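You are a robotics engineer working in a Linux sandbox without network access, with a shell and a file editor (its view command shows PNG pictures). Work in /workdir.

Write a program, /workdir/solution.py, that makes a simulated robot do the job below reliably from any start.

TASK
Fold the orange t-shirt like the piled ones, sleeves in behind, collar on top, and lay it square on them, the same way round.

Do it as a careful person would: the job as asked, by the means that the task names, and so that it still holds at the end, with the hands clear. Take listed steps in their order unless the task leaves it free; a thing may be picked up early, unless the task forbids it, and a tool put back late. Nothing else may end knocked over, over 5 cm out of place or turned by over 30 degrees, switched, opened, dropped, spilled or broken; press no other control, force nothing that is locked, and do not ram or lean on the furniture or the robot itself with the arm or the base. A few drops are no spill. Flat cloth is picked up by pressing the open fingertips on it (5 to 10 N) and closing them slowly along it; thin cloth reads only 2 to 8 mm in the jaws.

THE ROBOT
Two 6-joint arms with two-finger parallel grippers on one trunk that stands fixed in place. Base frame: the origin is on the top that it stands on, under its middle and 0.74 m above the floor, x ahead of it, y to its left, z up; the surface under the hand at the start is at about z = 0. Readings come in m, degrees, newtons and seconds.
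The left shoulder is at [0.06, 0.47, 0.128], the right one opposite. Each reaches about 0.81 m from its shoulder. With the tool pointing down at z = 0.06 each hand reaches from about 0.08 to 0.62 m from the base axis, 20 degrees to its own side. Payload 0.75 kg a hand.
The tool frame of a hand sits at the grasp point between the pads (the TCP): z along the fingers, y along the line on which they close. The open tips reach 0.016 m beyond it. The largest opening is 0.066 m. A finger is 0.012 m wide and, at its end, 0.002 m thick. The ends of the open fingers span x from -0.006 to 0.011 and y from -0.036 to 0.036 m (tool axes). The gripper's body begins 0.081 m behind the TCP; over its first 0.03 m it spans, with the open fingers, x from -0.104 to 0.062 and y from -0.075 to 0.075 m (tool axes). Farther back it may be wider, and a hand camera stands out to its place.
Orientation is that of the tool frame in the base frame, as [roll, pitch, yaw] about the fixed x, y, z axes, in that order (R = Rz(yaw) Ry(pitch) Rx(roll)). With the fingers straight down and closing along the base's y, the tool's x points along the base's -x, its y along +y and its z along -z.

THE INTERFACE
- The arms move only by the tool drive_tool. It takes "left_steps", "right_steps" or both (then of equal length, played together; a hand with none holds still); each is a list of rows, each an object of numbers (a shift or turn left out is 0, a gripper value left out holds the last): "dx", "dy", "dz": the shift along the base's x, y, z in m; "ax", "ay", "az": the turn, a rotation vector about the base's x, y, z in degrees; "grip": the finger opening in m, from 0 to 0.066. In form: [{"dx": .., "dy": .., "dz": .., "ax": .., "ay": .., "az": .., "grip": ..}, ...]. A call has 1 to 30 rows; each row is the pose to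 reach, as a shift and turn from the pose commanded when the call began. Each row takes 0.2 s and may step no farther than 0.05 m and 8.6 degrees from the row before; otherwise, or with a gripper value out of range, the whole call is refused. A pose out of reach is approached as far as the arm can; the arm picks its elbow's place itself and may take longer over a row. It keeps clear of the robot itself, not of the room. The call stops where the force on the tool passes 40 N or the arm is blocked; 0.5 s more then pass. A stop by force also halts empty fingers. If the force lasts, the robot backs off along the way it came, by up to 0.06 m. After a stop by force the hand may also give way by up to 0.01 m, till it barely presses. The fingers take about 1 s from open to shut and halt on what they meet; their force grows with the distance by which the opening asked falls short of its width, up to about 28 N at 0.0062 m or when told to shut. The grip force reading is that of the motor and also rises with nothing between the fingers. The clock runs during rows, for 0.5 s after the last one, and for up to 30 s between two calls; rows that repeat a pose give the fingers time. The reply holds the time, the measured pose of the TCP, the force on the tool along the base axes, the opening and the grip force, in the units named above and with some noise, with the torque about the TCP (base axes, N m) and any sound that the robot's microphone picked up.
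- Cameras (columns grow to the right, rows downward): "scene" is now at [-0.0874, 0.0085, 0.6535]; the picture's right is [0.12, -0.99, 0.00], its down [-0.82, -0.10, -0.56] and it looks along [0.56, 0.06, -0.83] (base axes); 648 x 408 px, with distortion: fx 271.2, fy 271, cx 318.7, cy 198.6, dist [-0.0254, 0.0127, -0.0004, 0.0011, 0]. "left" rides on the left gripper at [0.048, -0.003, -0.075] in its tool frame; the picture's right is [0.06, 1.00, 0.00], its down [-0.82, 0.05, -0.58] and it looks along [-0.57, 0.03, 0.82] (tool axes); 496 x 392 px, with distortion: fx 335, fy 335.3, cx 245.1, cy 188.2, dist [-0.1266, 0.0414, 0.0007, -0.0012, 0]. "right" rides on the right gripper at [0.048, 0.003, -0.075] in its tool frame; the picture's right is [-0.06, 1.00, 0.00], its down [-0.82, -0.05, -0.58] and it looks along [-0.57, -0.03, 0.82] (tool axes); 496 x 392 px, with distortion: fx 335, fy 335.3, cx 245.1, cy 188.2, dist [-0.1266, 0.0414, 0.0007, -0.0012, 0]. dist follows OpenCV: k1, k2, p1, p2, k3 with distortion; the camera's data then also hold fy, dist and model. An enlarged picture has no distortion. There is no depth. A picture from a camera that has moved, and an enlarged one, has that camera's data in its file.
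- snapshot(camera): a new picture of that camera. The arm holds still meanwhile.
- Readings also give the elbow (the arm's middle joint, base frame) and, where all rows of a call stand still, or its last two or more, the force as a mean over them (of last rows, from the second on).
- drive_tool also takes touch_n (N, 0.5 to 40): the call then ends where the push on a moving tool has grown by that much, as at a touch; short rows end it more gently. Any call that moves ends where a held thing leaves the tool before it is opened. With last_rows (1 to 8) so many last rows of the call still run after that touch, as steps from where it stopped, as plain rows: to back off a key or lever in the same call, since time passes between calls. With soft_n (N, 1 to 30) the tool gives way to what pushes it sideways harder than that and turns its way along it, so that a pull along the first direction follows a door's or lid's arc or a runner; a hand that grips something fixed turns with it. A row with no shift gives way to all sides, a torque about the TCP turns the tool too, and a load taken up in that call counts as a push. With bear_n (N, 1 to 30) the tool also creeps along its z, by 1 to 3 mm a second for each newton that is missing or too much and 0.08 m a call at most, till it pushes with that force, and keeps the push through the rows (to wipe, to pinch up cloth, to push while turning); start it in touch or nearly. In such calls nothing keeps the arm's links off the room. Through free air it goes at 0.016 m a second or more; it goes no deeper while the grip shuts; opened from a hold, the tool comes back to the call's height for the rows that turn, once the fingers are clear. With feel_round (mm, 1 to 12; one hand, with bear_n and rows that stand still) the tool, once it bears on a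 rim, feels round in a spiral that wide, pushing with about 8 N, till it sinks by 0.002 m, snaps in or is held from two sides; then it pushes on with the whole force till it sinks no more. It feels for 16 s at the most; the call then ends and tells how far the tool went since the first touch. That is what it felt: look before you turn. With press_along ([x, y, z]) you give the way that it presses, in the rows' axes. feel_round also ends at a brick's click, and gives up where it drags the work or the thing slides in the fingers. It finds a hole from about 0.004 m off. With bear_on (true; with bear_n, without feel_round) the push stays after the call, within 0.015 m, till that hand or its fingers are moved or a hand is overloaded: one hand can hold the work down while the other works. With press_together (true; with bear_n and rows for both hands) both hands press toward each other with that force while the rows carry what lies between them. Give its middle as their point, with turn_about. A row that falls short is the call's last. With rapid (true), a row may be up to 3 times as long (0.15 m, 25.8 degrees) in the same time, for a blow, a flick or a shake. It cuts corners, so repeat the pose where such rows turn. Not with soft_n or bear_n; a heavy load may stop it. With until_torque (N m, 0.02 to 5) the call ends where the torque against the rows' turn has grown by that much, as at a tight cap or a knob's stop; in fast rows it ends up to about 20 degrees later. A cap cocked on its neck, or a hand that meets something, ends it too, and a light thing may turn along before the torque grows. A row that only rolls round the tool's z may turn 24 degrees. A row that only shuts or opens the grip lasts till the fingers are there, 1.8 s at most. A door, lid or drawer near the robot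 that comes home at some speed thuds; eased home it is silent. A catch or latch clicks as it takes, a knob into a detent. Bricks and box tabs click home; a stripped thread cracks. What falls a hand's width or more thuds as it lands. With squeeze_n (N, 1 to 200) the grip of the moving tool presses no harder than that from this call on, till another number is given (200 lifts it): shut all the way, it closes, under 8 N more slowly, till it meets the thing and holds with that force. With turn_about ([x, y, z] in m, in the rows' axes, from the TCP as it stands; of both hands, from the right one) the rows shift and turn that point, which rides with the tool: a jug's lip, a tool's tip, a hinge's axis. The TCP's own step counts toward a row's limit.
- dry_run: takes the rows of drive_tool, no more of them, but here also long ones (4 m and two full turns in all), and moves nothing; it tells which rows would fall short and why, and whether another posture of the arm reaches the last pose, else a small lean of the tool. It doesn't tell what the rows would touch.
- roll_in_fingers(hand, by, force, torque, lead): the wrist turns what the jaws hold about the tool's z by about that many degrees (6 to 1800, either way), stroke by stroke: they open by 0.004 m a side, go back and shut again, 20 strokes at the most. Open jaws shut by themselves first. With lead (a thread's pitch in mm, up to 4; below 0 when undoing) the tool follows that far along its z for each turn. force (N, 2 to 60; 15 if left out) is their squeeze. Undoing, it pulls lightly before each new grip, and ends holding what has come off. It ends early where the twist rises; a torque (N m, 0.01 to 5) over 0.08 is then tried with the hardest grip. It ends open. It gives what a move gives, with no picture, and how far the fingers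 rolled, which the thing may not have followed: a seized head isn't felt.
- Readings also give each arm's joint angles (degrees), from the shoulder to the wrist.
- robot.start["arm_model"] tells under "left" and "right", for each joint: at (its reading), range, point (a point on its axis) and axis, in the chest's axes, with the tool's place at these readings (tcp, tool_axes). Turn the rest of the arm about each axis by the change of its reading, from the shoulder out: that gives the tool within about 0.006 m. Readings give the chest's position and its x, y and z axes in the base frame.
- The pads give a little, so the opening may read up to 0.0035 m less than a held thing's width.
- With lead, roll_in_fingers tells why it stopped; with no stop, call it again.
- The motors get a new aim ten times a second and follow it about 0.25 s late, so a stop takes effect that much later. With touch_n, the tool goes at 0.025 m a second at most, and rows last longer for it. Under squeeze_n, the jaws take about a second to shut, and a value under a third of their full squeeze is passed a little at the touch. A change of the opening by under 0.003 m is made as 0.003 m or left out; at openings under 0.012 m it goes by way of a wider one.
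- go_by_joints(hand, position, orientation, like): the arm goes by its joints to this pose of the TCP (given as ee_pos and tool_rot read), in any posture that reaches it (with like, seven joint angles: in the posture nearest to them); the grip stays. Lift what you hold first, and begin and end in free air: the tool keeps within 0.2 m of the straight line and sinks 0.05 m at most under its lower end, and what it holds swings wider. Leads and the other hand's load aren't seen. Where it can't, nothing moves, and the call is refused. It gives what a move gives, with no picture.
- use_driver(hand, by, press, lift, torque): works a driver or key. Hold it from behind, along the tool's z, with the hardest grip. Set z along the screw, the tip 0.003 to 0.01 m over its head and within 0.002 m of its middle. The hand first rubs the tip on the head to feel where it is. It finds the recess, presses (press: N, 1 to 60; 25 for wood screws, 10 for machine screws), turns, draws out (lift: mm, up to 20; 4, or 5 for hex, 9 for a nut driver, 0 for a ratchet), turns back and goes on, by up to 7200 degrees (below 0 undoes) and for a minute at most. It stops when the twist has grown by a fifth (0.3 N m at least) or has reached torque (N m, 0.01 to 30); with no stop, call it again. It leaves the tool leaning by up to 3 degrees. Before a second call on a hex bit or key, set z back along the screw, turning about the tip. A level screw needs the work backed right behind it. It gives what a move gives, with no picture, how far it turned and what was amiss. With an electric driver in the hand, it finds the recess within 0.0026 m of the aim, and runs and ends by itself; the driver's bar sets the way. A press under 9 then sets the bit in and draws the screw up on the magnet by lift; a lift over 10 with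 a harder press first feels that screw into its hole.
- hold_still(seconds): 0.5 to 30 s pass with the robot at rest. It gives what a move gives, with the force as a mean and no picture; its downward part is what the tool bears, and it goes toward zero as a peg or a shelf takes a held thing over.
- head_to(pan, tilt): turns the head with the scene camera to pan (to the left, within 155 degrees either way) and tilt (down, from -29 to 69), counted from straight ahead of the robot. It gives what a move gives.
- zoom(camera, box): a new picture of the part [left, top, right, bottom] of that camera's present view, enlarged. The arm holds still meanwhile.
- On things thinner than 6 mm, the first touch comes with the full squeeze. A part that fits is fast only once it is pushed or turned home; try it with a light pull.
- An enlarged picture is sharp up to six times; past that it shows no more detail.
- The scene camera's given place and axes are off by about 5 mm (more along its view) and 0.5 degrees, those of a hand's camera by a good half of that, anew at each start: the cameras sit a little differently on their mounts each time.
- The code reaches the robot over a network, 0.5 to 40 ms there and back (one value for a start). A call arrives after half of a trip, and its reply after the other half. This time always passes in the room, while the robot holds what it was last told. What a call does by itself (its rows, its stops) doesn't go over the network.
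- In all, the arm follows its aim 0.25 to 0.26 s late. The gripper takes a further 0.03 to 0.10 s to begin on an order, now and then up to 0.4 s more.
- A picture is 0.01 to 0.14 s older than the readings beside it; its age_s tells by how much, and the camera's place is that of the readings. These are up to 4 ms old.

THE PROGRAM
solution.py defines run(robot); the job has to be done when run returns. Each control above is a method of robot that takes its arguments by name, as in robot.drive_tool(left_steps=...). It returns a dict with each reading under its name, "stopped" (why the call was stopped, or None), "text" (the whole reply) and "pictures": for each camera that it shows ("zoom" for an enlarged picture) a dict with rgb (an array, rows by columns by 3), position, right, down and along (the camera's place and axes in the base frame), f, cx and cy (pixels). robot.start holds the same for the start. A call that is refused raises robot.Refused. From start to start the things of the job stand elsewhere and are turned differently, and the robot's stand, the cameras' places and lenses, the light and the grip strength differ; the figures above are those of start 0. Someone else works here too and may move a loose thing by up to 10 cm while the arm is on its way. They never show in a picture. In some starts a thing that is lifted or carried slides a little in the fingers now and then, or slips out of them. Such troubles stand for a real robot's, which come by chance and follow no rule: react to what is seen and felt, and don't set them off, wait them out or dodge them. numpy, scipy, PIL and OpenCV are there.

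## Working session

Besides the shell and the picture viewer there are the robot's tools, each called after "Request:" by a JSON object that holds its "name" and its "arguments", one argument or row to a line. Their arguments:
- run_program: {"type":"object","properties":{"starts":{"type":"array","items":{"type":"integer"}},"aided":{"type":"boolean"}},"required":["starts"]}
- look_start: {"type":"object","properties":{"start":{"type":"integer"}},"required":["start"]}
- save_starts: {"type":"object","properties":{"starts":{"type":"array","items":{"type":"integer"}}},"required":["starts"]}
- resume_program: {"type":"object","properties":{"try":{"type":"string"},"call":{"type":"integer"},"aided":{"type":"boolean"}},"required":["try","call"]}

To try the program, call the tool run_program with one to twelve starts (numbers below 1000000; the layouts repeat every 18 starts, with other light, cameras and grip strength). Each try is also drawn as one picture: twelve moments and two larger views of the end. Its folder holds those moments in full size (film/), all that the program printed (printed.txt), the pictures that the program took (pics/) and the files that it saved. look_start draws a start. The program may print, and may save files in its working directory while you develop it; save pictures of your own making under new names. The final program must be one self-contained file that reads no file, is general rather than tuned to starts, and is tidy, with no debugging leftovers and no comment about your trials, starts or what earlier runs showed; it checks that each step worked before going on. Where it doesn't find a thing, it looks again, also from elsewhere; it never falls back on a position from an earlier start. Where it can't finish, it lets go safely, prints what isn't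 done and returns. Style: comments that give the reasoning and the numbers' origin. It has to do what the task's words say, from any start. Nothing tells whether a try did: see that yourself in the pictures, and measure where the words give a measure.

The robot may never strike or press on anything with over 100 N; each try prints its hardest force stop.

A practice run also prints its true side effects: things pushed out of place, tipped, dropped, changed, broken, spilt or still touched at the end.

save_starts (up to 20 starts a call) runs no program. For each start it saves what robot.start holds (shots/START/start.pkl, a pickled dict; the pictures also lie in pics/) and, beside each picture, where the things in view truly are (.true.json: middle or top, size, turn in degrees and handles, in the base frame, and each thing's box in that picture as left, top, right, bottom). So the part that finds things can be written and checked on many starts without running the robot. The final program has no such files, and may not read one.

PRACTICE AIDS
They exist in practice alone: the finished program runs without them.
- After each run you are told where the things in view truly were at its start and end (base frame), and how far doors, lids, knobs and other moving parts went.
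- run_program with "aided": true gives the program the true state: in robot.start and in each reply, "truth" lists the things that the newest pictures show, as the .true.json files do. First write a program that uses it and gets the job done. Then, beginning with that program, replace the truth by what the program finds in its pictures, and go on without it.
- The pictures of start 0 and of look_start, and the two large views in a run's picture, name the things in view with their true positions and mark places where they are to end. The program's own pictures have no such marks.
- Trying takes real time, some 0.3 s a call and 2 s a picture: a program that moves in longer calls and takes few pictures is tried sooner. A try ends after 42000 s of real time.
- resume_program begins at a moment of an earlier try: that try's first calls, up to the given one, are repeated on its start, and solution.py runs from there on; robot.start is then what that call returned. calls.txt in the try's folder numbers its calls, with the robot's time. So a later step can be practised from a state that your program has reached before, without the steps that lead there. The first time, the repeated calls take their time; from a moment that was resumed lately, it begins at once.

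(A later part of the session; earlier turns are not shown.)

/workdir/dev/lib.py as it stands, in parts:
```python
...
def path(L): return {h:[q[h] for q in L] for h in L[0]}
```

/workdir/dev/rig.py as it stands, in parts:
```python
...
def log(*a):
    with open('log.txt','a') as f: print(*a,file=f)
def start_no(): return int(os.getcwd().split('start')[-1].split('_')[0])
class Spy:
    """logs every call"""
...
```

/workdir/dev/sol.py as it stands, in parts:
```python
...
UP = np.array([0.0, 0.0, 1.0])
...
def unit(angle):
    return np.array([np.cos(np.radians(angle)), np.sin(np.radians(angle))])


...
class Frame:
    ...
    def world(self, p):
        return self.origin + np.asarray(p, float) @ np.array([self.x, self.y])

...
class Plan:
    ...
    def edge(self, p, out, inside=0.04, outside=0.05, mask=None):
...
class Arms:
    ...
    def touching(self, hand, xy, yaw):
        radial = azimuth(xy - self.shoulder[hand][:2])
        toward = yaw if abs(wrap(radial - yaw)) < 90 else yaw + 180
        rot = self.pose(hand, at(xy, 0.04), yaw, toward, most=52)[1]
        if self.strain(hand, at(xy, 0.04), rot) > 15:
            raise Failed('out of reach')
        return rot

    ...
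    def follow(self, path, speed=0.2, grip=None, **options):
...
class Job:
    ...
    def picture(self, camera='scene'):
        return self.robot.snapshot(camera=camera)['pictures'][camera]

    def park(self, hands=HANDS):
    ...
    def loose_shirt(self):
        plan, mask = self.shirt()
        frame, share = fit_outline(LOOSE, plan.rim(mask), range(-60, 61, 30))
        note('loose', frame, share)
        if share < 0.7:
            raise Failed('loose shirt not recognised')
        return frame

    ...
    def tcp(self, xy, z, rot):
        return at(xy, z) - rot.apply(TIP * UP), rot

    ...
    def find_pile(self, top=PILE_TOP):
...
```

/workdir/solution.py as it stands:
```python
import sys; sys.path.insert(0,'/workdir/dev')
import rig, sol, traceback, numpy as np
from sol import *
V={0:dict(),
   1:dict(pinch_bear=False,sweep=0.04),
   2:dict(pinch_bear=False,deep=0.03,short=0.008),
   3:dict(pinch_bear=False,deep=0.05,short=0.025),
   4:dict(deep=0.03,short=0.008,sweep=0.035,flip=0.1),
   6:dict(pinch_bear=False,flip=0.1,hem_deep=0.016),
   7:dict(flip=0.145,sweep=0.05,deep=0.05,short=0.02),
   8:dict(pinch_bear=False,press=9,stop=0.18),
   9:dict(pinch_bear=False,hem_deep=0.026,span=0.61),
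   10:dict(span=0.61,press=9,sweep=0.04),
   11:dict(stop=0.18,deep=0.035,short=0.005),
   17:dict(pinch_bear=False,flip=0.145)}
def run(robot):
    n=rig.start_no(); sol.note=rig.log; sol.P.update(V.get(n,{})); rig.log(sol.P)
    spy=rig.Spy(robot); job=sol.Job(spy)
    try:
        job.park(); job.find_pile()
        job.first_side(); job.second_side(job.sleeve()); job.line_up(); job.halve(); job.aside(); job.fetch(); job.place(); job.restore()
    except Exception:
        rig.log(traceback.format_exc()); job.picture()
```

View /workdir/view/t.png

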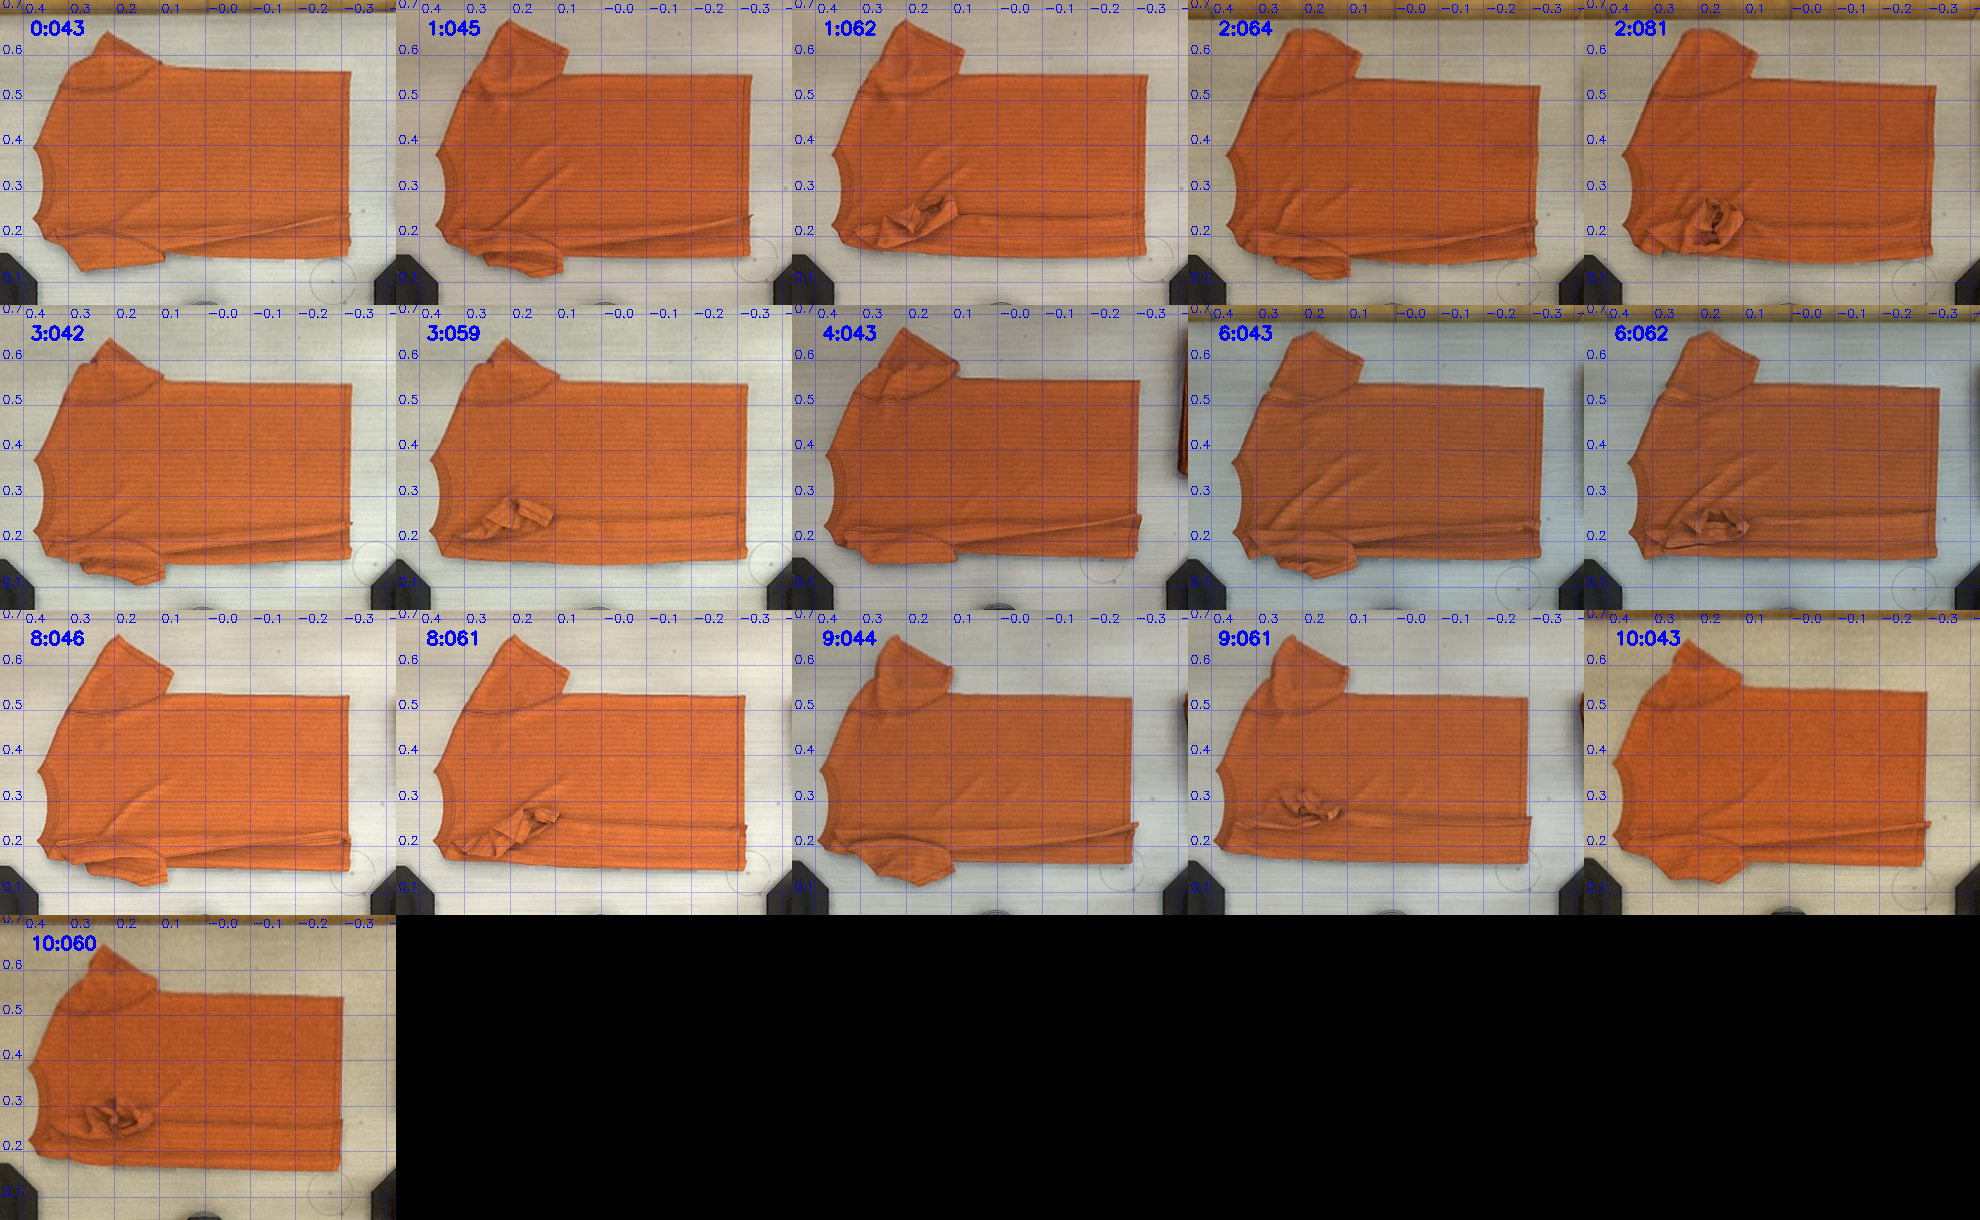

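```bash
cd /workdir; ls runs; for r in runs/00[3-8]*; do echo $r $(ls $r/pics/*scene.png | wc -l); done | head -40; grep -n -A32 'def first_side' dev/sol_007.py | cut -c1-200; head -20 runs/007_start0/solution.py | cut -c1-220
```

```text
002_start1
003_start0
004_start0
005_start1
005_start14
005_start17
005_start6
005_start9
006_start1
006_start13
006_start14
006_start3
006_start6
006_start8
007_start0
007_start1
007_start13
007_start17
007_start3
007_start6
007_start8
007_start9
008_start0
008_start1
008_start13
008_start17
008_start2
008_start3
008_start6
008_start8
008_start9
009_start0
009_start1
009_start13
009_start17
009_start2
009_start3
009_start6
009_start8
009_start9
010_start0
010_start1
010_start10
010_start11
010_start17
010_start2
010_start3
010_start4
010_start6
010_start7
010_start8
010_start9
runs/003_start0 4
runs/004_start0 4
runs/005_start1 1
runs/005_start14 4
runs/005_start17 2
runs/005_start6 6
runs/005_start9 1
runs/006_start1 8
runs/006_start13 8
runs/006_start14 7
runs/006_start3 8
runs/006_start6 7
runs/006_start8 8
runs/007_start0 23
runs/007_start1 5
runs/007_start13 5
runs/007_start17 7
runs/007_start3 10
runs/007_start6 23
runs/007_start8 22
runs/007_start9 23
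runs/008_start0 7
runs/008_start1 5
runs/008_start13 6
runs/008_start17 5
runs/008_start2 5
runs/008_start3 5
runs/008_start6 11
runs/008_start8 11
runs/008_start9 5
434:    def first_side(self):
435-        arms = self.arms
436-        loose = self.loose_shirt()
437-        goal = Frame((0.30, 0.02), -19)
438-        self.slide(loose, goal, {'left': (0.037, 0.38), 'right': (0.035, 0.019)})
439-        self.park()
440-        loose = self.loose_shirt()
441-        self.take_shoulder(loose)
442-        self.carry([arms.shifted(['left'], 0.06 * UP), {'left': (arms.pos('left') + [0, 0.12, 0.15], pointing(loose.angle - 21))}])
443-        out = unit(loose.angle - 96)
444-        self.grasp({'right': Grip(loose.world((0.045, -0.094)), out, unit(loose.angle - 6))}, {'right': loose.angle - 6})
445-        frame, yaws, span = Frame((0, self.middle), 0), dict.fromkeys(HANDS, -90), P['span1']
446-        z = np.array(P['z1'])
447-        hung = lambda x, h, s=span: self.hung(frame, s, x, h, yaws)
448-        self.carry([arms.shifted(HANDS, 0.05 * UP), hung(0.33, (0.25, 0.29), 0.5), hung(0.38, (0.38, 0.41)), hung(0.42, z + 0.15), hung(0.43, z + 0.22)])
449-        self.carry([hung(0.40, z + 0.18), hung(0.19, z - 0.008)])
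450-        self.carry([hung(0.23, z - 0.06), hung(0.52, (0.045, 0.055)), hung(0.565, 0.014)])
451-        self.release(HANDS)
452-        self.park()
453-
454-    def second_side(self):
455-        arms = self.arms
456-        shape = self.shape(90)
457-        out = shape.outward(-1)
458-        along = unit(azimuth(out) - 90)
459-        grips = {'left': Grip(shape.edge_point(-1, shape.end(-1, True) - 0.018), out, along),
460-                 'right': Grip(shape.edge_point(-1, shape.end(-1, False) + 0.018), out, -along)}
461-        self.grasp(grips, {'left': azimuth(-along), 'right': azimuth(along)})
462-        span = np.linalg.norm(arms.tip('left') - arms.tip('right'))
463-        centre = (arms.tip('left') + arms.tip('right')) / 2
464-        start = Frame(centre, azimuth(-out))
465-        frame = Frame((0.37, self.middle), P['turn2'])
466-        yaws = lambda f: {'left': f.angle - 90, 'right': f.angle + 90}
import sys; sys.path.insert(0,'/workdir/dev')
import rig, sol, traceback, numpy as np
V={0:dict(),
   1:dict(pinch_n=2.0,pinch_w=0.04,transfer='B',lift=0.25),
   3:dict(pinch_n=3.0,pinch_w=0.025,deep=0.045),
   6:dict(pinch_n=2.0,pinch_w=0.03,z1=(0.385,0.38),z2=(0.30,0.28)),
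   8:dict(pinch_n=4.0,pinch_w=0.025,transfer='B',lift=0.17,turn2=-10.0),
   9:dict(pinch_n=3.0,pinch_w=0.04,z1=(0.37,0.39),z2=(0.28,0.28),span1=0.61),
   13:dict(pinch_n=2.0,pinch_w=0.025,z2=(0.305,0.295),deep=0.018),
   17:dict(pinch_n=3.0,pinch_w=0.03,z1=(0.385,0.395),span1=0.61,deep=0.036)}
def run(robot):
    sol.note=rig.log; sol.P.update(V.get(rig.start_no(),{})); rig.log(sol.P)
    spy=rig.Spy(robot); job=sol.Job(spy)
    try:
        job.park(); spy.head_to(pan=-45,tilt=42); job.picture(); spy.zoom(camera='scene',box=[190,100,450,290])
        t=spy.truth['folded work t-shirt']; rig.log(t); job.pile=sol.Frame(t['centre'],t['yaw']+90)
        spy.head_to(pan=-5,tilt=50)
        job.first_side(); job.second_side(); job.halve(); job.transfer()
        spy.head_to(pan=-45,tilt=42); job.picture(); spy.zoom(camera='scene',box=[190,100,450,290])
    except Exception:
```

```bash
cd /workdir; python dev/grid.py 010 480 scene 3,4,5,6 0,1,8,9
```

```text
(no output)
```

View /workdir/view/g.png

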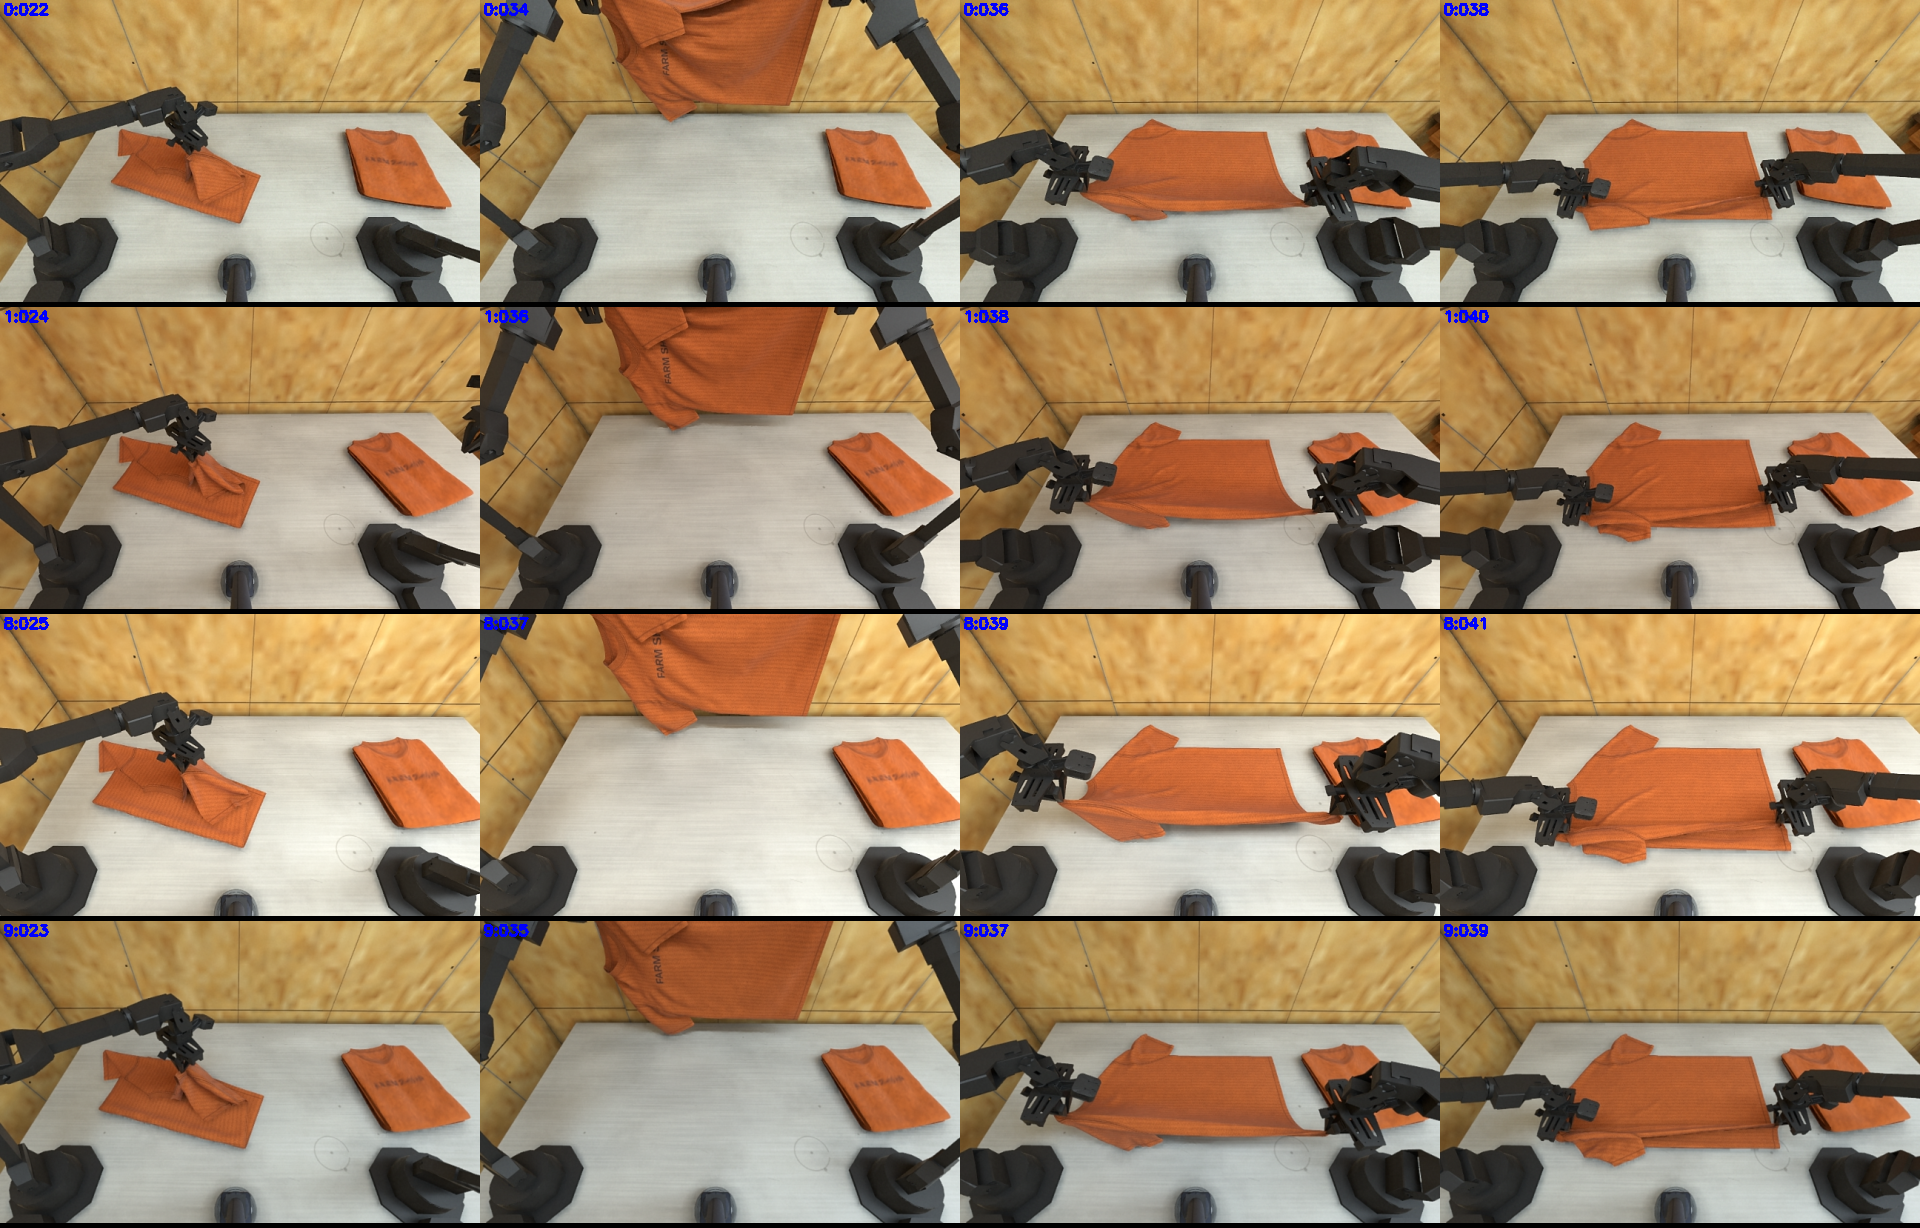

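```bash
cd /workdir; cat runs/006_start1/solution.py | cut -c1-200 | head -70; python dev/grid.py 006 240 scene all
```

```text
import sys; sys.path.insert(0,'/workdir/dev')
from lib import *
def run(robot):
    b=Bot(robot); n=start_no()
    drag,lay={1:('one','P'),3:('two','P'),8:('two','Q'),13:('one','Q'),14:('pinch','F'),6:('two','Q2')}[n]
    m,a,T=marks(shirt_truth(robot.start))
    robot.head_to(pan=0,tilt=48)
    goal=np.array([0.30,0.0,0])
    if drag=='pinch':
        p=T((0.35,0.235)); yaw=a-15
        pinch(b,{'left':(p,down(yaw))},w=0.05)
        q=b.pos('left'); b.move('drag',left=[(q+[0,0.02,0.015],None),(q+goal-m['SR']+0.015*Z,None)])
        b.rows(['left'],[dict(grip=0.04)],'open'); hs=['left']
    else:
        pts={'left':T((0.37,0.13))}; da=0
        if drag=='two': pts={'left':T((0.39,0.17)),'right':T((0.27,-0.17))}; da=0-a
        hs=list(pts)
        G=lambda p,f:m['SR']+f*(goal-m['SR'])+Rot.from_euler('z',f*da,degrees=True).apply(p-m['SR'])
        w=0.05 if drag=='one' else 0.02
        b.move('above',**{h:[(pts[h]+0.07*Z,down(a-19))] for h in hs},grip=w,speed=0.24)
        b.move('near',**{h:[(pts[h]+0.028*Z,down(a-19))] for h in hs})
        b.rows(hs,[{}]*5,'bear',bear_n=3)
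        b.move('drag',**{h:[(G(pts[h],f)+b.pos(h)-pts[h],down(a-19+f*da)) for f in (0.5,1)] for h in hs},bear_n=3,speed=0.15)
    b.move('up',left=[(b.pos('left')+0.08*Z,None)]*2,right=[(b.pos('right')+0.08*Z,None),([0.27,-0.3,0.15],down(-20))])
    b.zoom([100,100,470,350]); b.snap()
    t=b.truth; m,a,T=marks(t)
    p=T((0.246,-0.158)); yaw=a
    pinch(b,{'left':(p,pinch_rot('left',p,yaw))},w=0.04,pics=True)
    b.move('lift',left=[(b.pos('left')+0.06*Z,None),(b.pos('left')+[0,0.12,0.15],down(yaw-40))])
    b.snap(); b.zoom([170,100,480,330])
    m2,a2,T2=marks(b.truth)
    p=T2((0.243,-0.272)); yaw=a2-25
    pinch(b,{'right':(p,pinch_rot('right',p,yaw))},w=0.04,top=0.006,pics=True)
    def P(x,z,s=0.297,dz=0.04,dx=0): return {h:(q,lean(h,q,-90,0)) for h,q in zip(H,(np.array([x,s,z]),np.array([x+dx,-s,z+dz])))}
    b.move('spread',**path([{h:(b.pos(h)+0.05*Z,None) for h in H},P(0.33,0.25,0.25),P(0.38,0.38)])); b.snap()
    if lay in 'PF':
        b.move('hang',**path([P(0.48,0.52),P(0.59,0.56,dz=0.02)])); b.snap()
        if lay=='P':
            b.move('lay',**path([P(0.55,0.47),P(0.18,0.12),P(0.125,0.07)])); b.snap()
            b.move('fold',**path([P(0.16,0.065),P(0.2,0.035,dz=0,dx=0.04)])); b.snap()
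        else:
            b.move('lay',**path([P(0.55,0.47),P(0.18,0.12),P(0.13,0.03,dz=0,dx=-0.03)])); b.snap()
    else:
        b.move('hang',**path([P(0.42,0.52),P(0.43,0.59)])); b.snap()
        if lay=='Q':
            b.move('lay',**path([P(0.40,0.54),P(0.19,0.345)])); b.snap()
            b.move('lay',**path([P(0.23,0.29),P(0.5,0.06,dx=0.02,dz=0.02),P(0.535,0.03,dx=0.04,dz=0)])); b.snap()
        else:
            b.move('lay',**path([P(0.12,0.59),P(0.10,0.55),P(0.6,0.06,dx=0.02,dz=0.02),P(0.62,0.03,dx=0.03,dz=0)])); b.snap()
    b.rows(H,[dict(grip=0.03)],'open')
    b.move('up',**path([{h:(b.pos(h)+0.08*Z,None) for h in H},P(0.25,0.3,0.5,dz=0)])); b.snap(); b.zoom([140,100,510,350])
```

View /workdir/view/g.png

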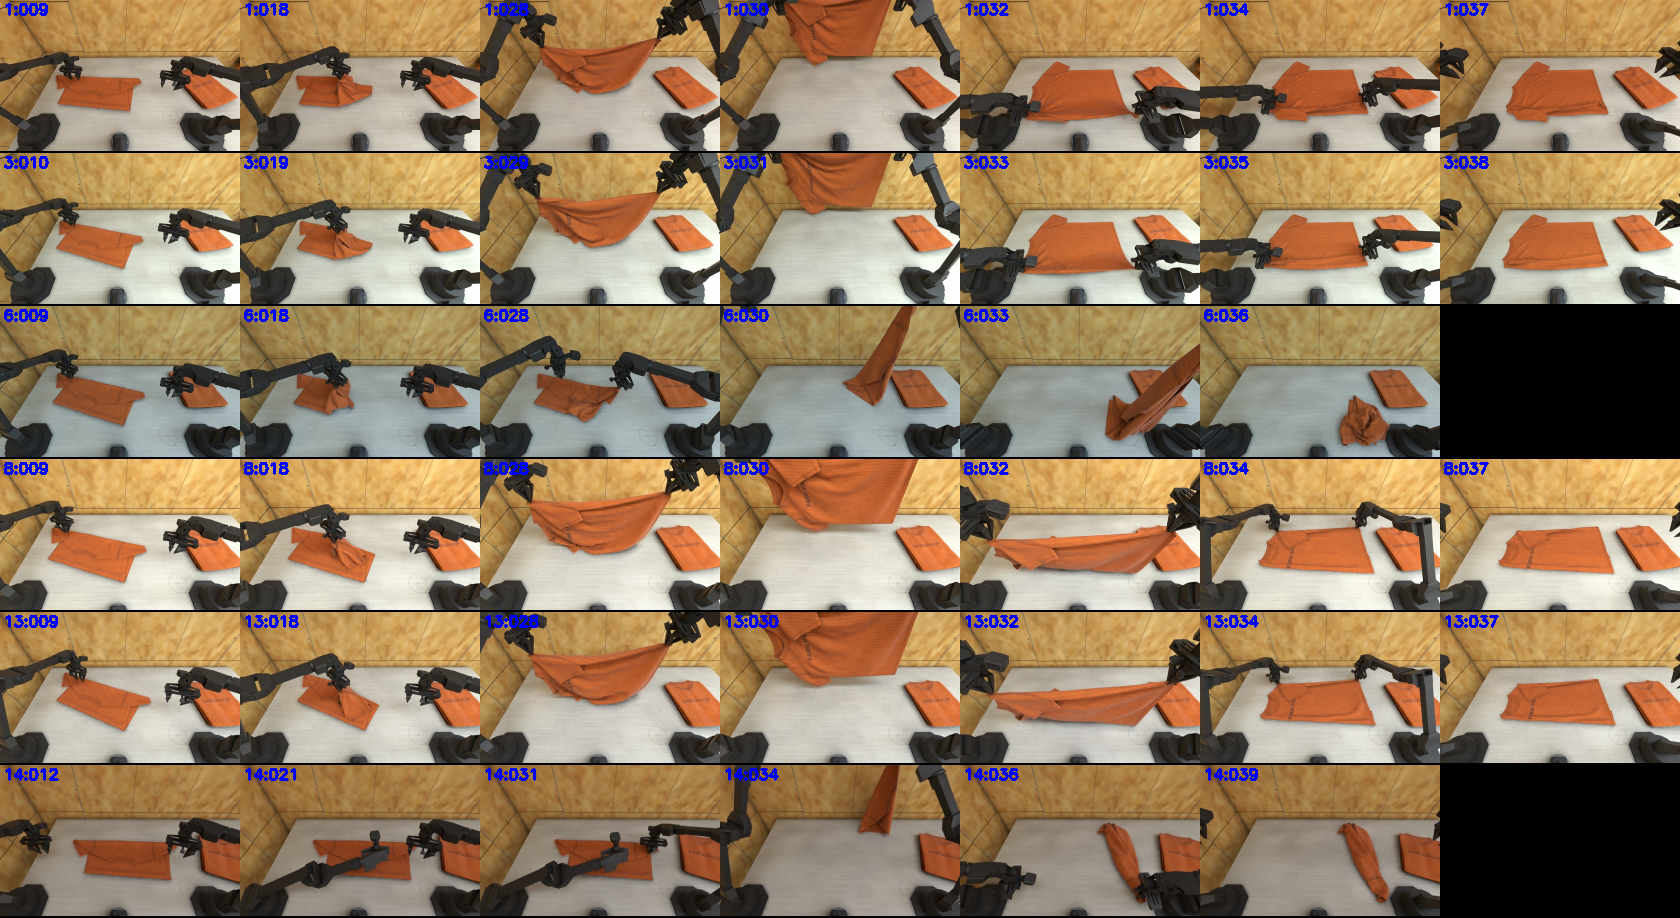

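```bash
cd /workdir; grep -n -A26 'def sleeve' dev/sol_009.py | cut -c1-200; python dev/after.py 009 all 5 0.0022 0.05 0.72 -0.42 0.45 0,1
```

```text
508:    def sleeve(self):
509-        arms = self.arms
510-        shape = self.shape(90, straight=0.33)
511-        y, low, _ = shape.profile(1)
512-        beyond = ndimage.uniform_filter1d(np.polyval(shape.low, y) - low, 3)
513-        k = int(np.argmax(beyond))
514-        note('  sleeve sticks out', beyond[k], 'at', shape.collar[1] - y[k])
515-        if beyond[k] < 0.014:
516-            return shape
517-        out = shape.outward(-1)
518-        deep = float(np.clip(beyond[k] - 0.012, 0.014, 0.026))
519-        fold = shape.frame.world((shape.side(-1, y[k]), y[k]))
520-        self.grasp({'left': Grip(fold + beyond[k] * out, out, deep=deep)}, {'left': shape.frame.angle - 90})
521-        arm = 0.14
522-        side = shape.collar[1] - 0.2 - y[k]
523-        tip = lambda x, z, f: {'left': arms.pose('left', at(fold - x * out + f * side * shape.frame.y, z), shape.frame.angle - 90)}
524-        self.carry([tip(-0.5 * beyond[k], 0.05, 0.2), tip(0.06, 0.9 * arm, 0.7), tip(0.06 + 0.6 * arm, 0.55 * arm, 1), tip(0.055 + arm, 0.02, 1)])
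525-        self.release(['left'])
526-        self.park(['left'])
527-        return self.shape(90, straight=0.33)
528-
529-    def second_side(self, shape):
530-        arms, top, hem = self.arms, 'left', 'right'
531-        frame = shape.frame
532-        x, _, head = shape.profile(0)
533-        station = min(shape.collar[0] + P['far_u'], x[-1] - 0.025)
534-        near = np.abs(x - station + 0.01) < 0.025
```

View /workdir/view/t.png

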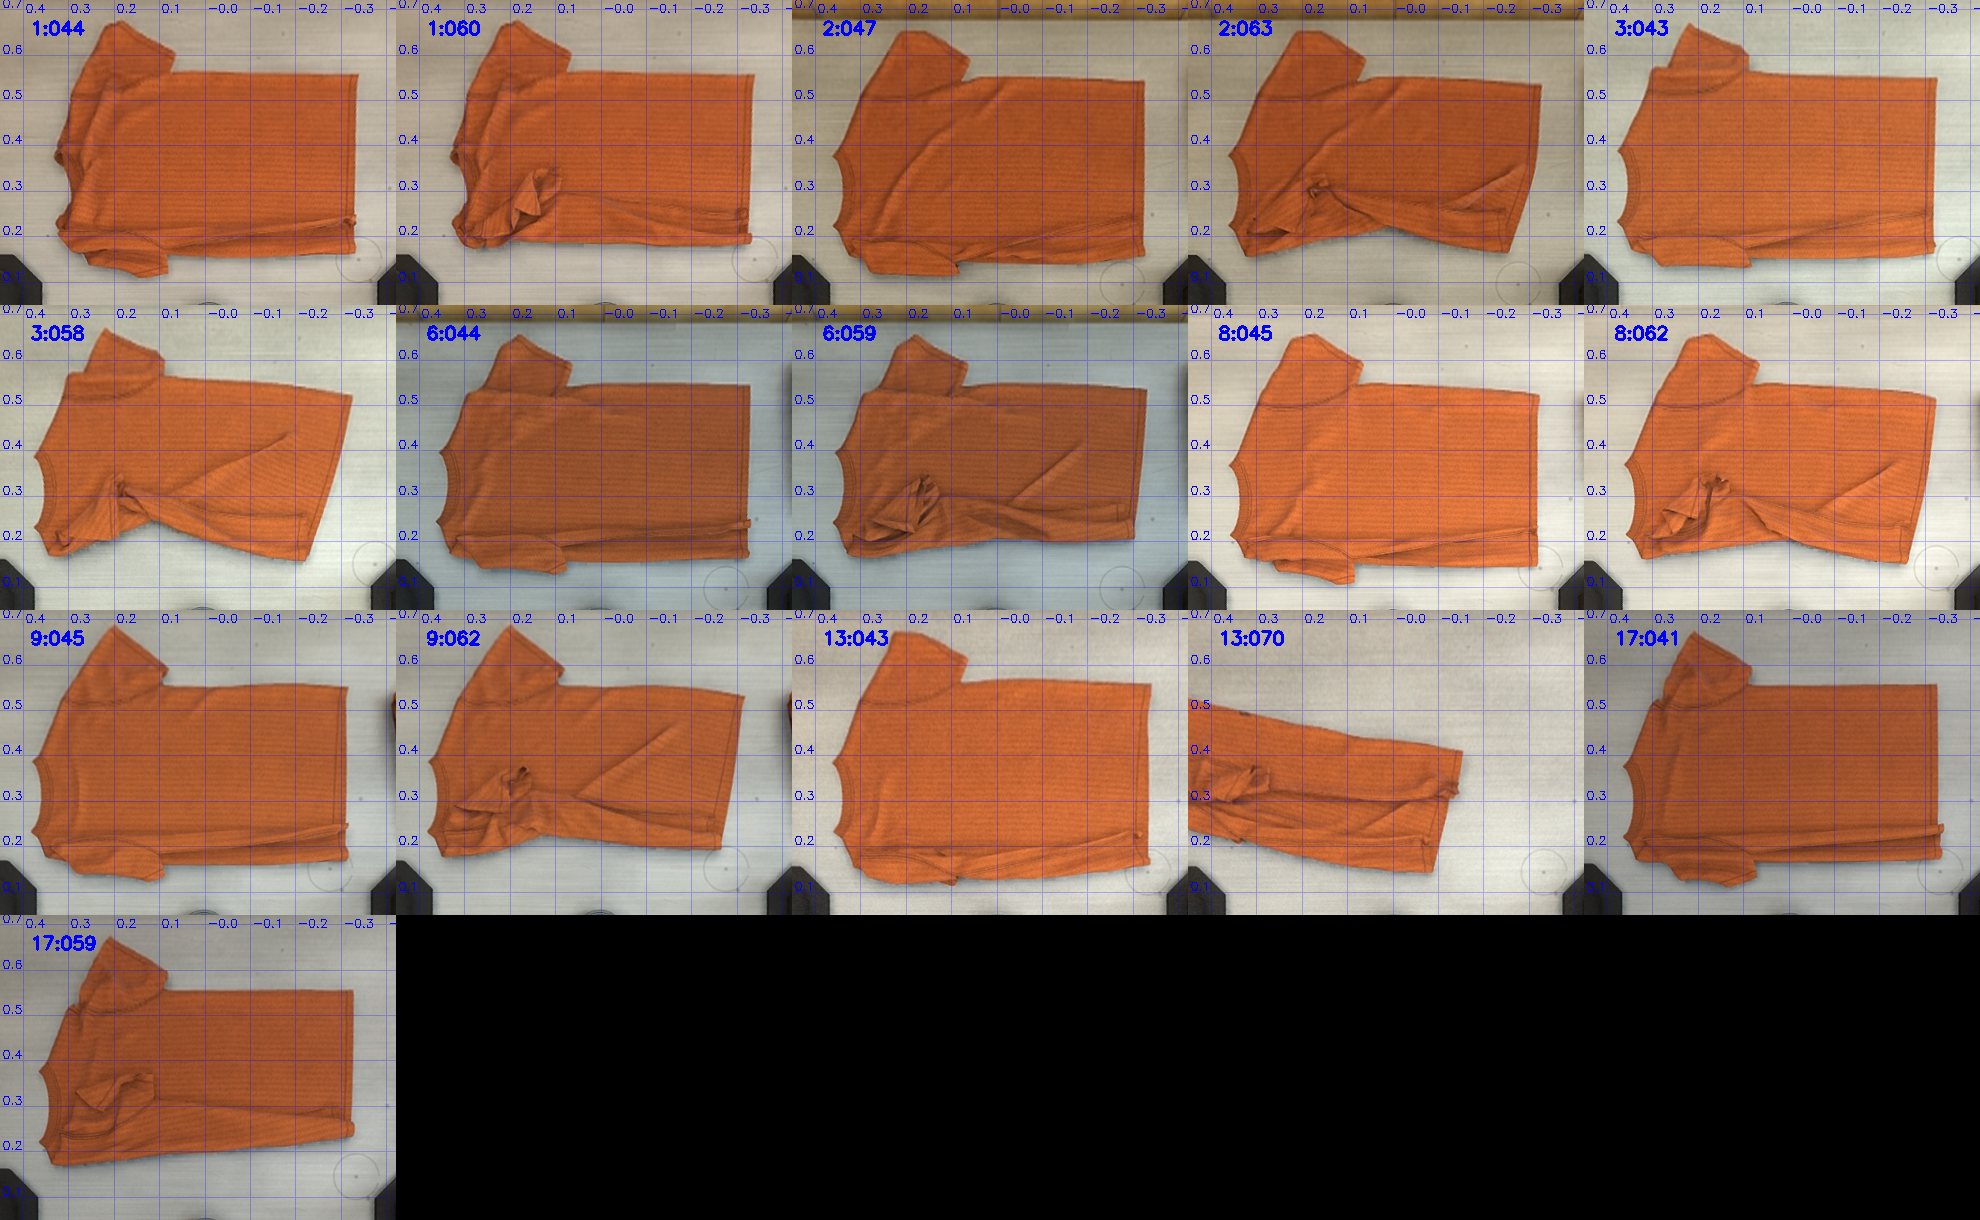

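```bash
cd /workdir; sed -n 318,356p dev/sol.py; cp solution.py dev/wrap_010.py; cat > solution.py <<'E'
import sys; sys.path.insert(0,'/workdir/dev')
import rig, sol, traceback, numpy as np
from sol import *
def run(robot):
    n=rig.start_no(); sol.note=rig.log
    spy=rig.Spy(robot); job=sol.Job(spy); arms=job.arms
    job.park(); job.find_pile(); loose=job.loose_shirt()
    a=loose.angle
    tests=[({'left':((-0.144,0.33),a+180),'right':((-0.141,0.0),a+180)},-90),
           ({'left':((-0.144,0.33),a+180),'right':((-0.141,0.0),a+180)},90),
           ({'left':((-0.09,0.438),a+95),'right':((-0.08,-0.08),a-96)},0)]
    for k,(t,yaw) in enumerate(tests):
        try:
            pt={h:loose.world(t[h][0]) for h in t}; out={h:unit(t[h][1]) for h in t}
            rot={h:arms.touching(h,pt[h],a+yaw) for h in t}
            for d in (0.19,0.14,0.09,0.045,0.09,0.14):
                arms.follow([{h:job.tcp(pt[h]-d*rot[h].apply(UP)[:2],d*-rot[h].apply(UP)[2]+0.004,rot[h]) for h in t}],speed=0.24,grip=0.045)
                for h in t:
                    plan=Plan(job.picture(h),0.004,pt[h]-0.1,pt[h]+0.1,0.001)
                    side=np.array([-out[h][1],out[h][0]])
                    e=[plan.edge(pt[h]+s*side,out[h],0.04,0.04) for s in (-0.015,0,0.015)]
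                    rig.log('HOVER',n,k,h,d,[None if x is None else round(x*1000,1) for x in e],'lean',round(np.degrees(np.arccos(-rot[h].apply(UP)[2]))))
            job.park()
        except Exception:
            rig.log(traceback.format_exc())
E
```

```text
        self.home = None

    def picture(self, camera='scene'):
        return self.robot.snapshot(camera=camera)['pictures'][camera]

    def park(self, hands=HANDS):
        arms = self.arms
        rise = {h: (at(arms.pos(h), max(arms.pos(h)[2], 0.12)), None) for h in hands}
        away = {}
        for h in hands:
            side = 1 if h == 'left' else -1
            away[h] = (np.array([0.24, side * 0.56, 0.3]), pointing(0))
        arms.follow([rise, away], speed=0.24)

    def shirt(self, z=0.006):
        plan = Plan(self.picture(), z)
        blobs = [b for b in plan.blobs() if np.linalg.norm(plan.xy[b].mean(0) - self.pile.origin) > 0.2]
        if not blobs:
            raise Failed('no shirt')
        return plan, max(blobs, key=np.sum)

    def loose_shirt(self):
        plan, mask = self.shirt()
        frame, share = fit_outline(LOOSE, plan.rim(mask), range(-60, 61, 30))
        note('loose', frame, share)
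        if share < 0.7:
            raise Failed('loose shirt not recognised')
        return frame

    def shape(self, collar_about, z=0.006, straight=1.0):
        shape = Shape(*self.shirt(z), collar_about, straight)
        note(shape)
        return shape

    def tcp(self, xy, z, rot):
        return at(xy, z) - rot.apply(TIP * UP), rot

    def bear(self, hands, force, rows=5):
        arms = self.arms
```

Request:
{"name": "run_program", "arguments": {
  "starts": [0,1,4,6,9,17],
  "aided": true
}}

```text
start 0: the program ran to its end; ended at 23 s after 28 calls; force stops 0; side effects: none; picture: runs/011_start0/film.png
truly, at the start (base frame, m): work t-shirt middle [0.305, 0.002, 0.007], its own corners (two of the hem, then the upper outer ends) [[0.471, 0.162, 0.002], [0.259, -0.288, 0.002], [0.268, -0.342, 0.008], [0.506, 0.33, 0.018]], the middle of its top edge [0.261, 0.04, 0.01], 46% lying open
truly, at the end (base frame, m): work t-shirt middle [0.305, 0.002, 0.007], its own corners (two of the hem, then the upper outer ends) [[0.471, 0.162, 0.002], [0.259, -0.288, 0.002], [0.268, -0.342, 0.008], [0.506, 0.33, 0.018]], the middle of its top edge [0.261, 0.04, 0.01], 46% lying open
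solution.py:22: RuntimeWarning: invalid value encountered in arccos
  rig.log('HOVER',n,k,h,d,[None if x is None else round(x*1000,1) for x in e],'lean',round(np.degrees(np.arccos(-rot[h].apply(UP)[2]))))

start 1: the program ran to its end; ended at 24 s after 28 calls; force stops 0; side effects: none; picture: runs/011_start1/film.png
truly, at the start (base frame, m): work t-shirt middle [0.359, -0.02, 0.007], its own corners (two of the hem, then the upper outer ends) [[0.499, 0.163, 0.002], [0.356, -0.313, 0.002], [0.373, -0.365, 0.008], [0.509, 0.335, 0.018]], the middle of its top edge [0.309, 0.012, 0.01], 45% lying open
truly, at the end (base frame, m): work t-shirt middle [0.359, -0.02, 0.007], its own corners (two of the hem, then the upper outer ends) [[0.499, 0.163, 0.002], [0.356, -0.313, 0.002], [0.373, -0.365, 0.008], [0.509, 0.335, 0.018]], the middle of its top edge [0.309, 0.012, 0.01], 45% lying open; folded work t-shirt middle [0.381, -0.633, 0.029], turned -71.0 degrees; folded work t-shirt middle [0.396, -0.637, 0.009], turned -74.0 degrees
solution.py:22: RuntimeWarning: invalid value encountered in arccos
  rig.log('HOVER',n,k,h,d,[None if x is None else round(x*1000,1) for x in e],'lean',round(np.degrees(np.arccos(-rot[h].apply(UP)[2]))))

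start 4: the program ran to its end; ended at 30 s after 45 calls; force stops 0; side effects: none; picture: runs/011_start4/film.png
truly, at the start (base frame, m): work t-shirt middle [0.375, 0.038, 0.007], its own corners (two of the hem, then the upper outer ends) [[0.514, 0.222, 0.002], [0.375, -0.256, 0.002], [0.392, -0.307, 0.008], [0.522, 0.393, 0.018]], the middle of its top edge [0.325, 0.069, 0.01], 45% lying open
truly, at the end (base frame, m): work t-shirt middle [0.375, 0.038, 0.007], its own corners (two of the hem, then the upper outer ends) [[0.514, 0.222, 0.002], [0.375, -0.256, 0.002], [0.392, -0.307, 0.008], [0.522, 0.393, 0.018]], the middle of its top edge [0.325, 0.069, 0.01], 45% lying open; folded work t-shirt middle [0.485, -0.535, 0.029], turned -93.0 degrees
solution.py:22: RuntimeWarning: invalid value encountered in arccos
  rig.log('HOVER',n,k,h,d,[None if x is None else round(x*1000,1) for x in e],'lean',round(np.degrees(np.arccos(-rot[h].apply(UP)[2]))))

start 6: the program ran to its end; ended at 39 s after 62 calls; force stops 0; side effects: none; picture: runs/011_start6/film.png
truly, at the start (base frame, m): work t-shirt middle [0.389, 0.047, 0.007], its own corners (two of the hem, then the upper outer ends) [[0.567, 0.191, 0.002], [0.317, -0.238, 0.002], [0.321, -0.292, 0.008], [0.618, 0.356, 0.018]], the middle of its top edge [0.348, 0.089, 0.01], 46% lying open
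truly, at the end (base frame, m): work t-shirt middle [0.389, 0.047, 0.007], its own corners (two of the hem, then the upper outer ends) [[0.567, 0.191, 0.002], [0.317, -0.238, 0.002], [0.321, -0.292, 0.008], [0.618, 0.356, 0.018]], the middle of its top edge [0.348, 0.089, 0.01], 46% lying open; folded work t-shirt middle [0.442, -0.564, 0.029], turned -86.0 degrees; folded work t-shirt middle [0.458, -0.567, 0.009], turned -89.0 degrees

start 9: the program ran to its end; ended at 38 s after 62 calls; force stops 0; side effects: none; picture: runs/011_start9/film.png
truly, at the start (base frame, m): work t-shirt middle [0.416, 0.057, 0.007], its own corners (two of the hem, then the upper outer ends) [[0.519, 0.263, 0.002], [0.469, -0.231, 0.002], [0.495, -0.279, 0.008], [0.497, 0.433, 0.018]], the middle of its top edge [0.362, 0.079, 0.01], 46% lying open
truly, at the end (base frame, m): work t-shirt middle [0.416, 0.057, 0.007], its own corners (two of the hem, then the upper outer ends) [[0.519, 0.263, 0.002], [0.469, -0.231, 0.002], [0.495, -0.279, 0.008], [0.497, 0.433, 0.018]], the middle of its top edge [0.362, 0.079, 0.01], 46% lying open; folded work t-shirt middle [0.395, -0.56, 0.029], turned -80.0 degrees; folded work t-shirt middle [0.411, -0.557, 0.009], turned -82.0 degrees

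start 17: the program ran to its end; ended at 31 s after 45 calls; force stops 0; side effects: none; picture: runs/011_start17/film.png
truly, at the start (base frame, m): work t-shirt middle [0.428, -0.031, 0.007], its own corners (two of the hem, then the upper outer ends) [[0.553, 0.163, 0.002], [0.449, -0.323, 0.002], [0.47, -0.373, 0.008], [0.549, 0.335, 0.018]], the middle of its top edge [0.376, -0.003, 0.01], 45% lying open
truly, at the end (base frame, m): work t-shirt middle [0.428, -0.031, 0.007], its own corners (two of the hem, then the upper outer ends) [[0.553, 0.163, 0.002], [0.449, -0.323, 0.002], [0.47, -0.373, 0.008], [0.549, 0.335, 0.018]], the middle of its top edge [0.376, -0.003, 0.01], 45% lying open; folded work t-shirt middle [0.344, -0.62, 0.029], turned -108.0 degrees; folded work t-shirt middle [0.355, -0.623, 0.009], turned -111.0 degrees
solution.py:22: RuntimeWarning: invalid value encountered in arccos
  rig.log('HOVER',n,k,h,d,[None if x is None else round(x*1000,1) for x in e],'lean',round(np.degrees(np.arccos(-rot[h].apply(UP)[2]))))
```

```bash
cd /workdir; python - <<'E'
import re,glob,numpy as np,collections
D=collections.OrderedDict()
for f in sorted(glob.glob('runs/011_*/log.txt')):
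    for l in open(f):
        if l.startswith('HOVER'):
            m=re.match(r'HOVER (\d+) (\d) (\w+) ([\d.]+) (\[.*\]) lean (\d+)',l)
            e=[x for x in eval(m[5]) if x is not None]
            D.setdefault((m[1],m[2],m[3],m[6]),[]).append((float(m[4]),np.median(e) if e else np.nan))
for k,v in D.items():
    d,e=np.array(v).T
    ok=~np.isnan(e)
    print(k,np.round(e,1),'tilt',np.round(np.degrees(np.polyfit(d[ok],e[ok]/1000,1)[0]),1) if ok.sum()>2 else None)
E
```

```text
('0', '0', 'left', '0') [10. 10. 10.  8.  8.  8.] tilt 0.6
('0', '0', 'right', '0') [nan nan nan nan nan  4.] tilt None
('1', '2', 'left', '0') [8. 7. 6. 5. 6. 7.] tilt 1.2
('1', '2', 'right', '0') [-11. -11. -11. -11. -10. -11.] tilt -0.1
('17', '0', 'left', '0') [2. 1. 0. 0. 1. 1.] tilt 0.8
('17', '0', 'right', '0') [10. 10. 10.  9.  9. 10.] tilt 0.4
('17', '2', 'left', '0') [4. 4. 4. 4. 4. 4.] tilt 0.0
('17', '2', 'right', '0') [-22. -18. -15. -11. -13. -18.] tilt -4.4
('4', '0', 'left', '0') [12. 12. 11. 10. 12. 12.] tilt 0.7
('4', '0', 'right', '0') [24.5 22.  19.  16.  19.  22. ] tilt 3.4
('4', '1', 'left', '0') [16. 15. 15. 14. 15. 15.] tilt 0.6
('4', '1', 'right', '0') [19. 17. 15. 12. 14. 17.] tilt 2.8
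('6', '0', 'left', '0') [6. 6. 6. 5. 5. 5.] tilt 0.3
('6', '0', 'right', '0') [nan nan nan nan nan nan] tilt None
('6', '1', 'left', '0') [8. 7. 6. 5. 6. 7.] tilt 1.2
('6', '1', 'right', '0') [21. 15. 10.  4.  8. 15.] tilt 6.8
('6', '2', 'left', '0') [-16. -13. -10.  -6.  -8. -13.] tilt -4.1
('6', '2', 'right', '0') [6. 5. 5. 4. 5. 5.] tilt 0.6
('9', '0', 'left', '0') [ 2.  5.  8. 11.  8.  6.] tilt -3.4
('9', '0', 'right', '0') [-4. -2.  0.  1.  0. -2.] tilt -2.0
('9', '1', 'left', '0') [ 5.  8. 10. 12. 10.  7.] tilt -2.8
('9', '1', 'right', '0') [-1.  1.  2.  3.  2.  1.] tilt -1.5
('9', '2', 'left', '0') [-17. -16. -13. -11. -13. -15.] tilt -2.5
('9', '2', 'right', '0') [-1. -1.  0. -1. -1.  0.] tilt -0.0
```

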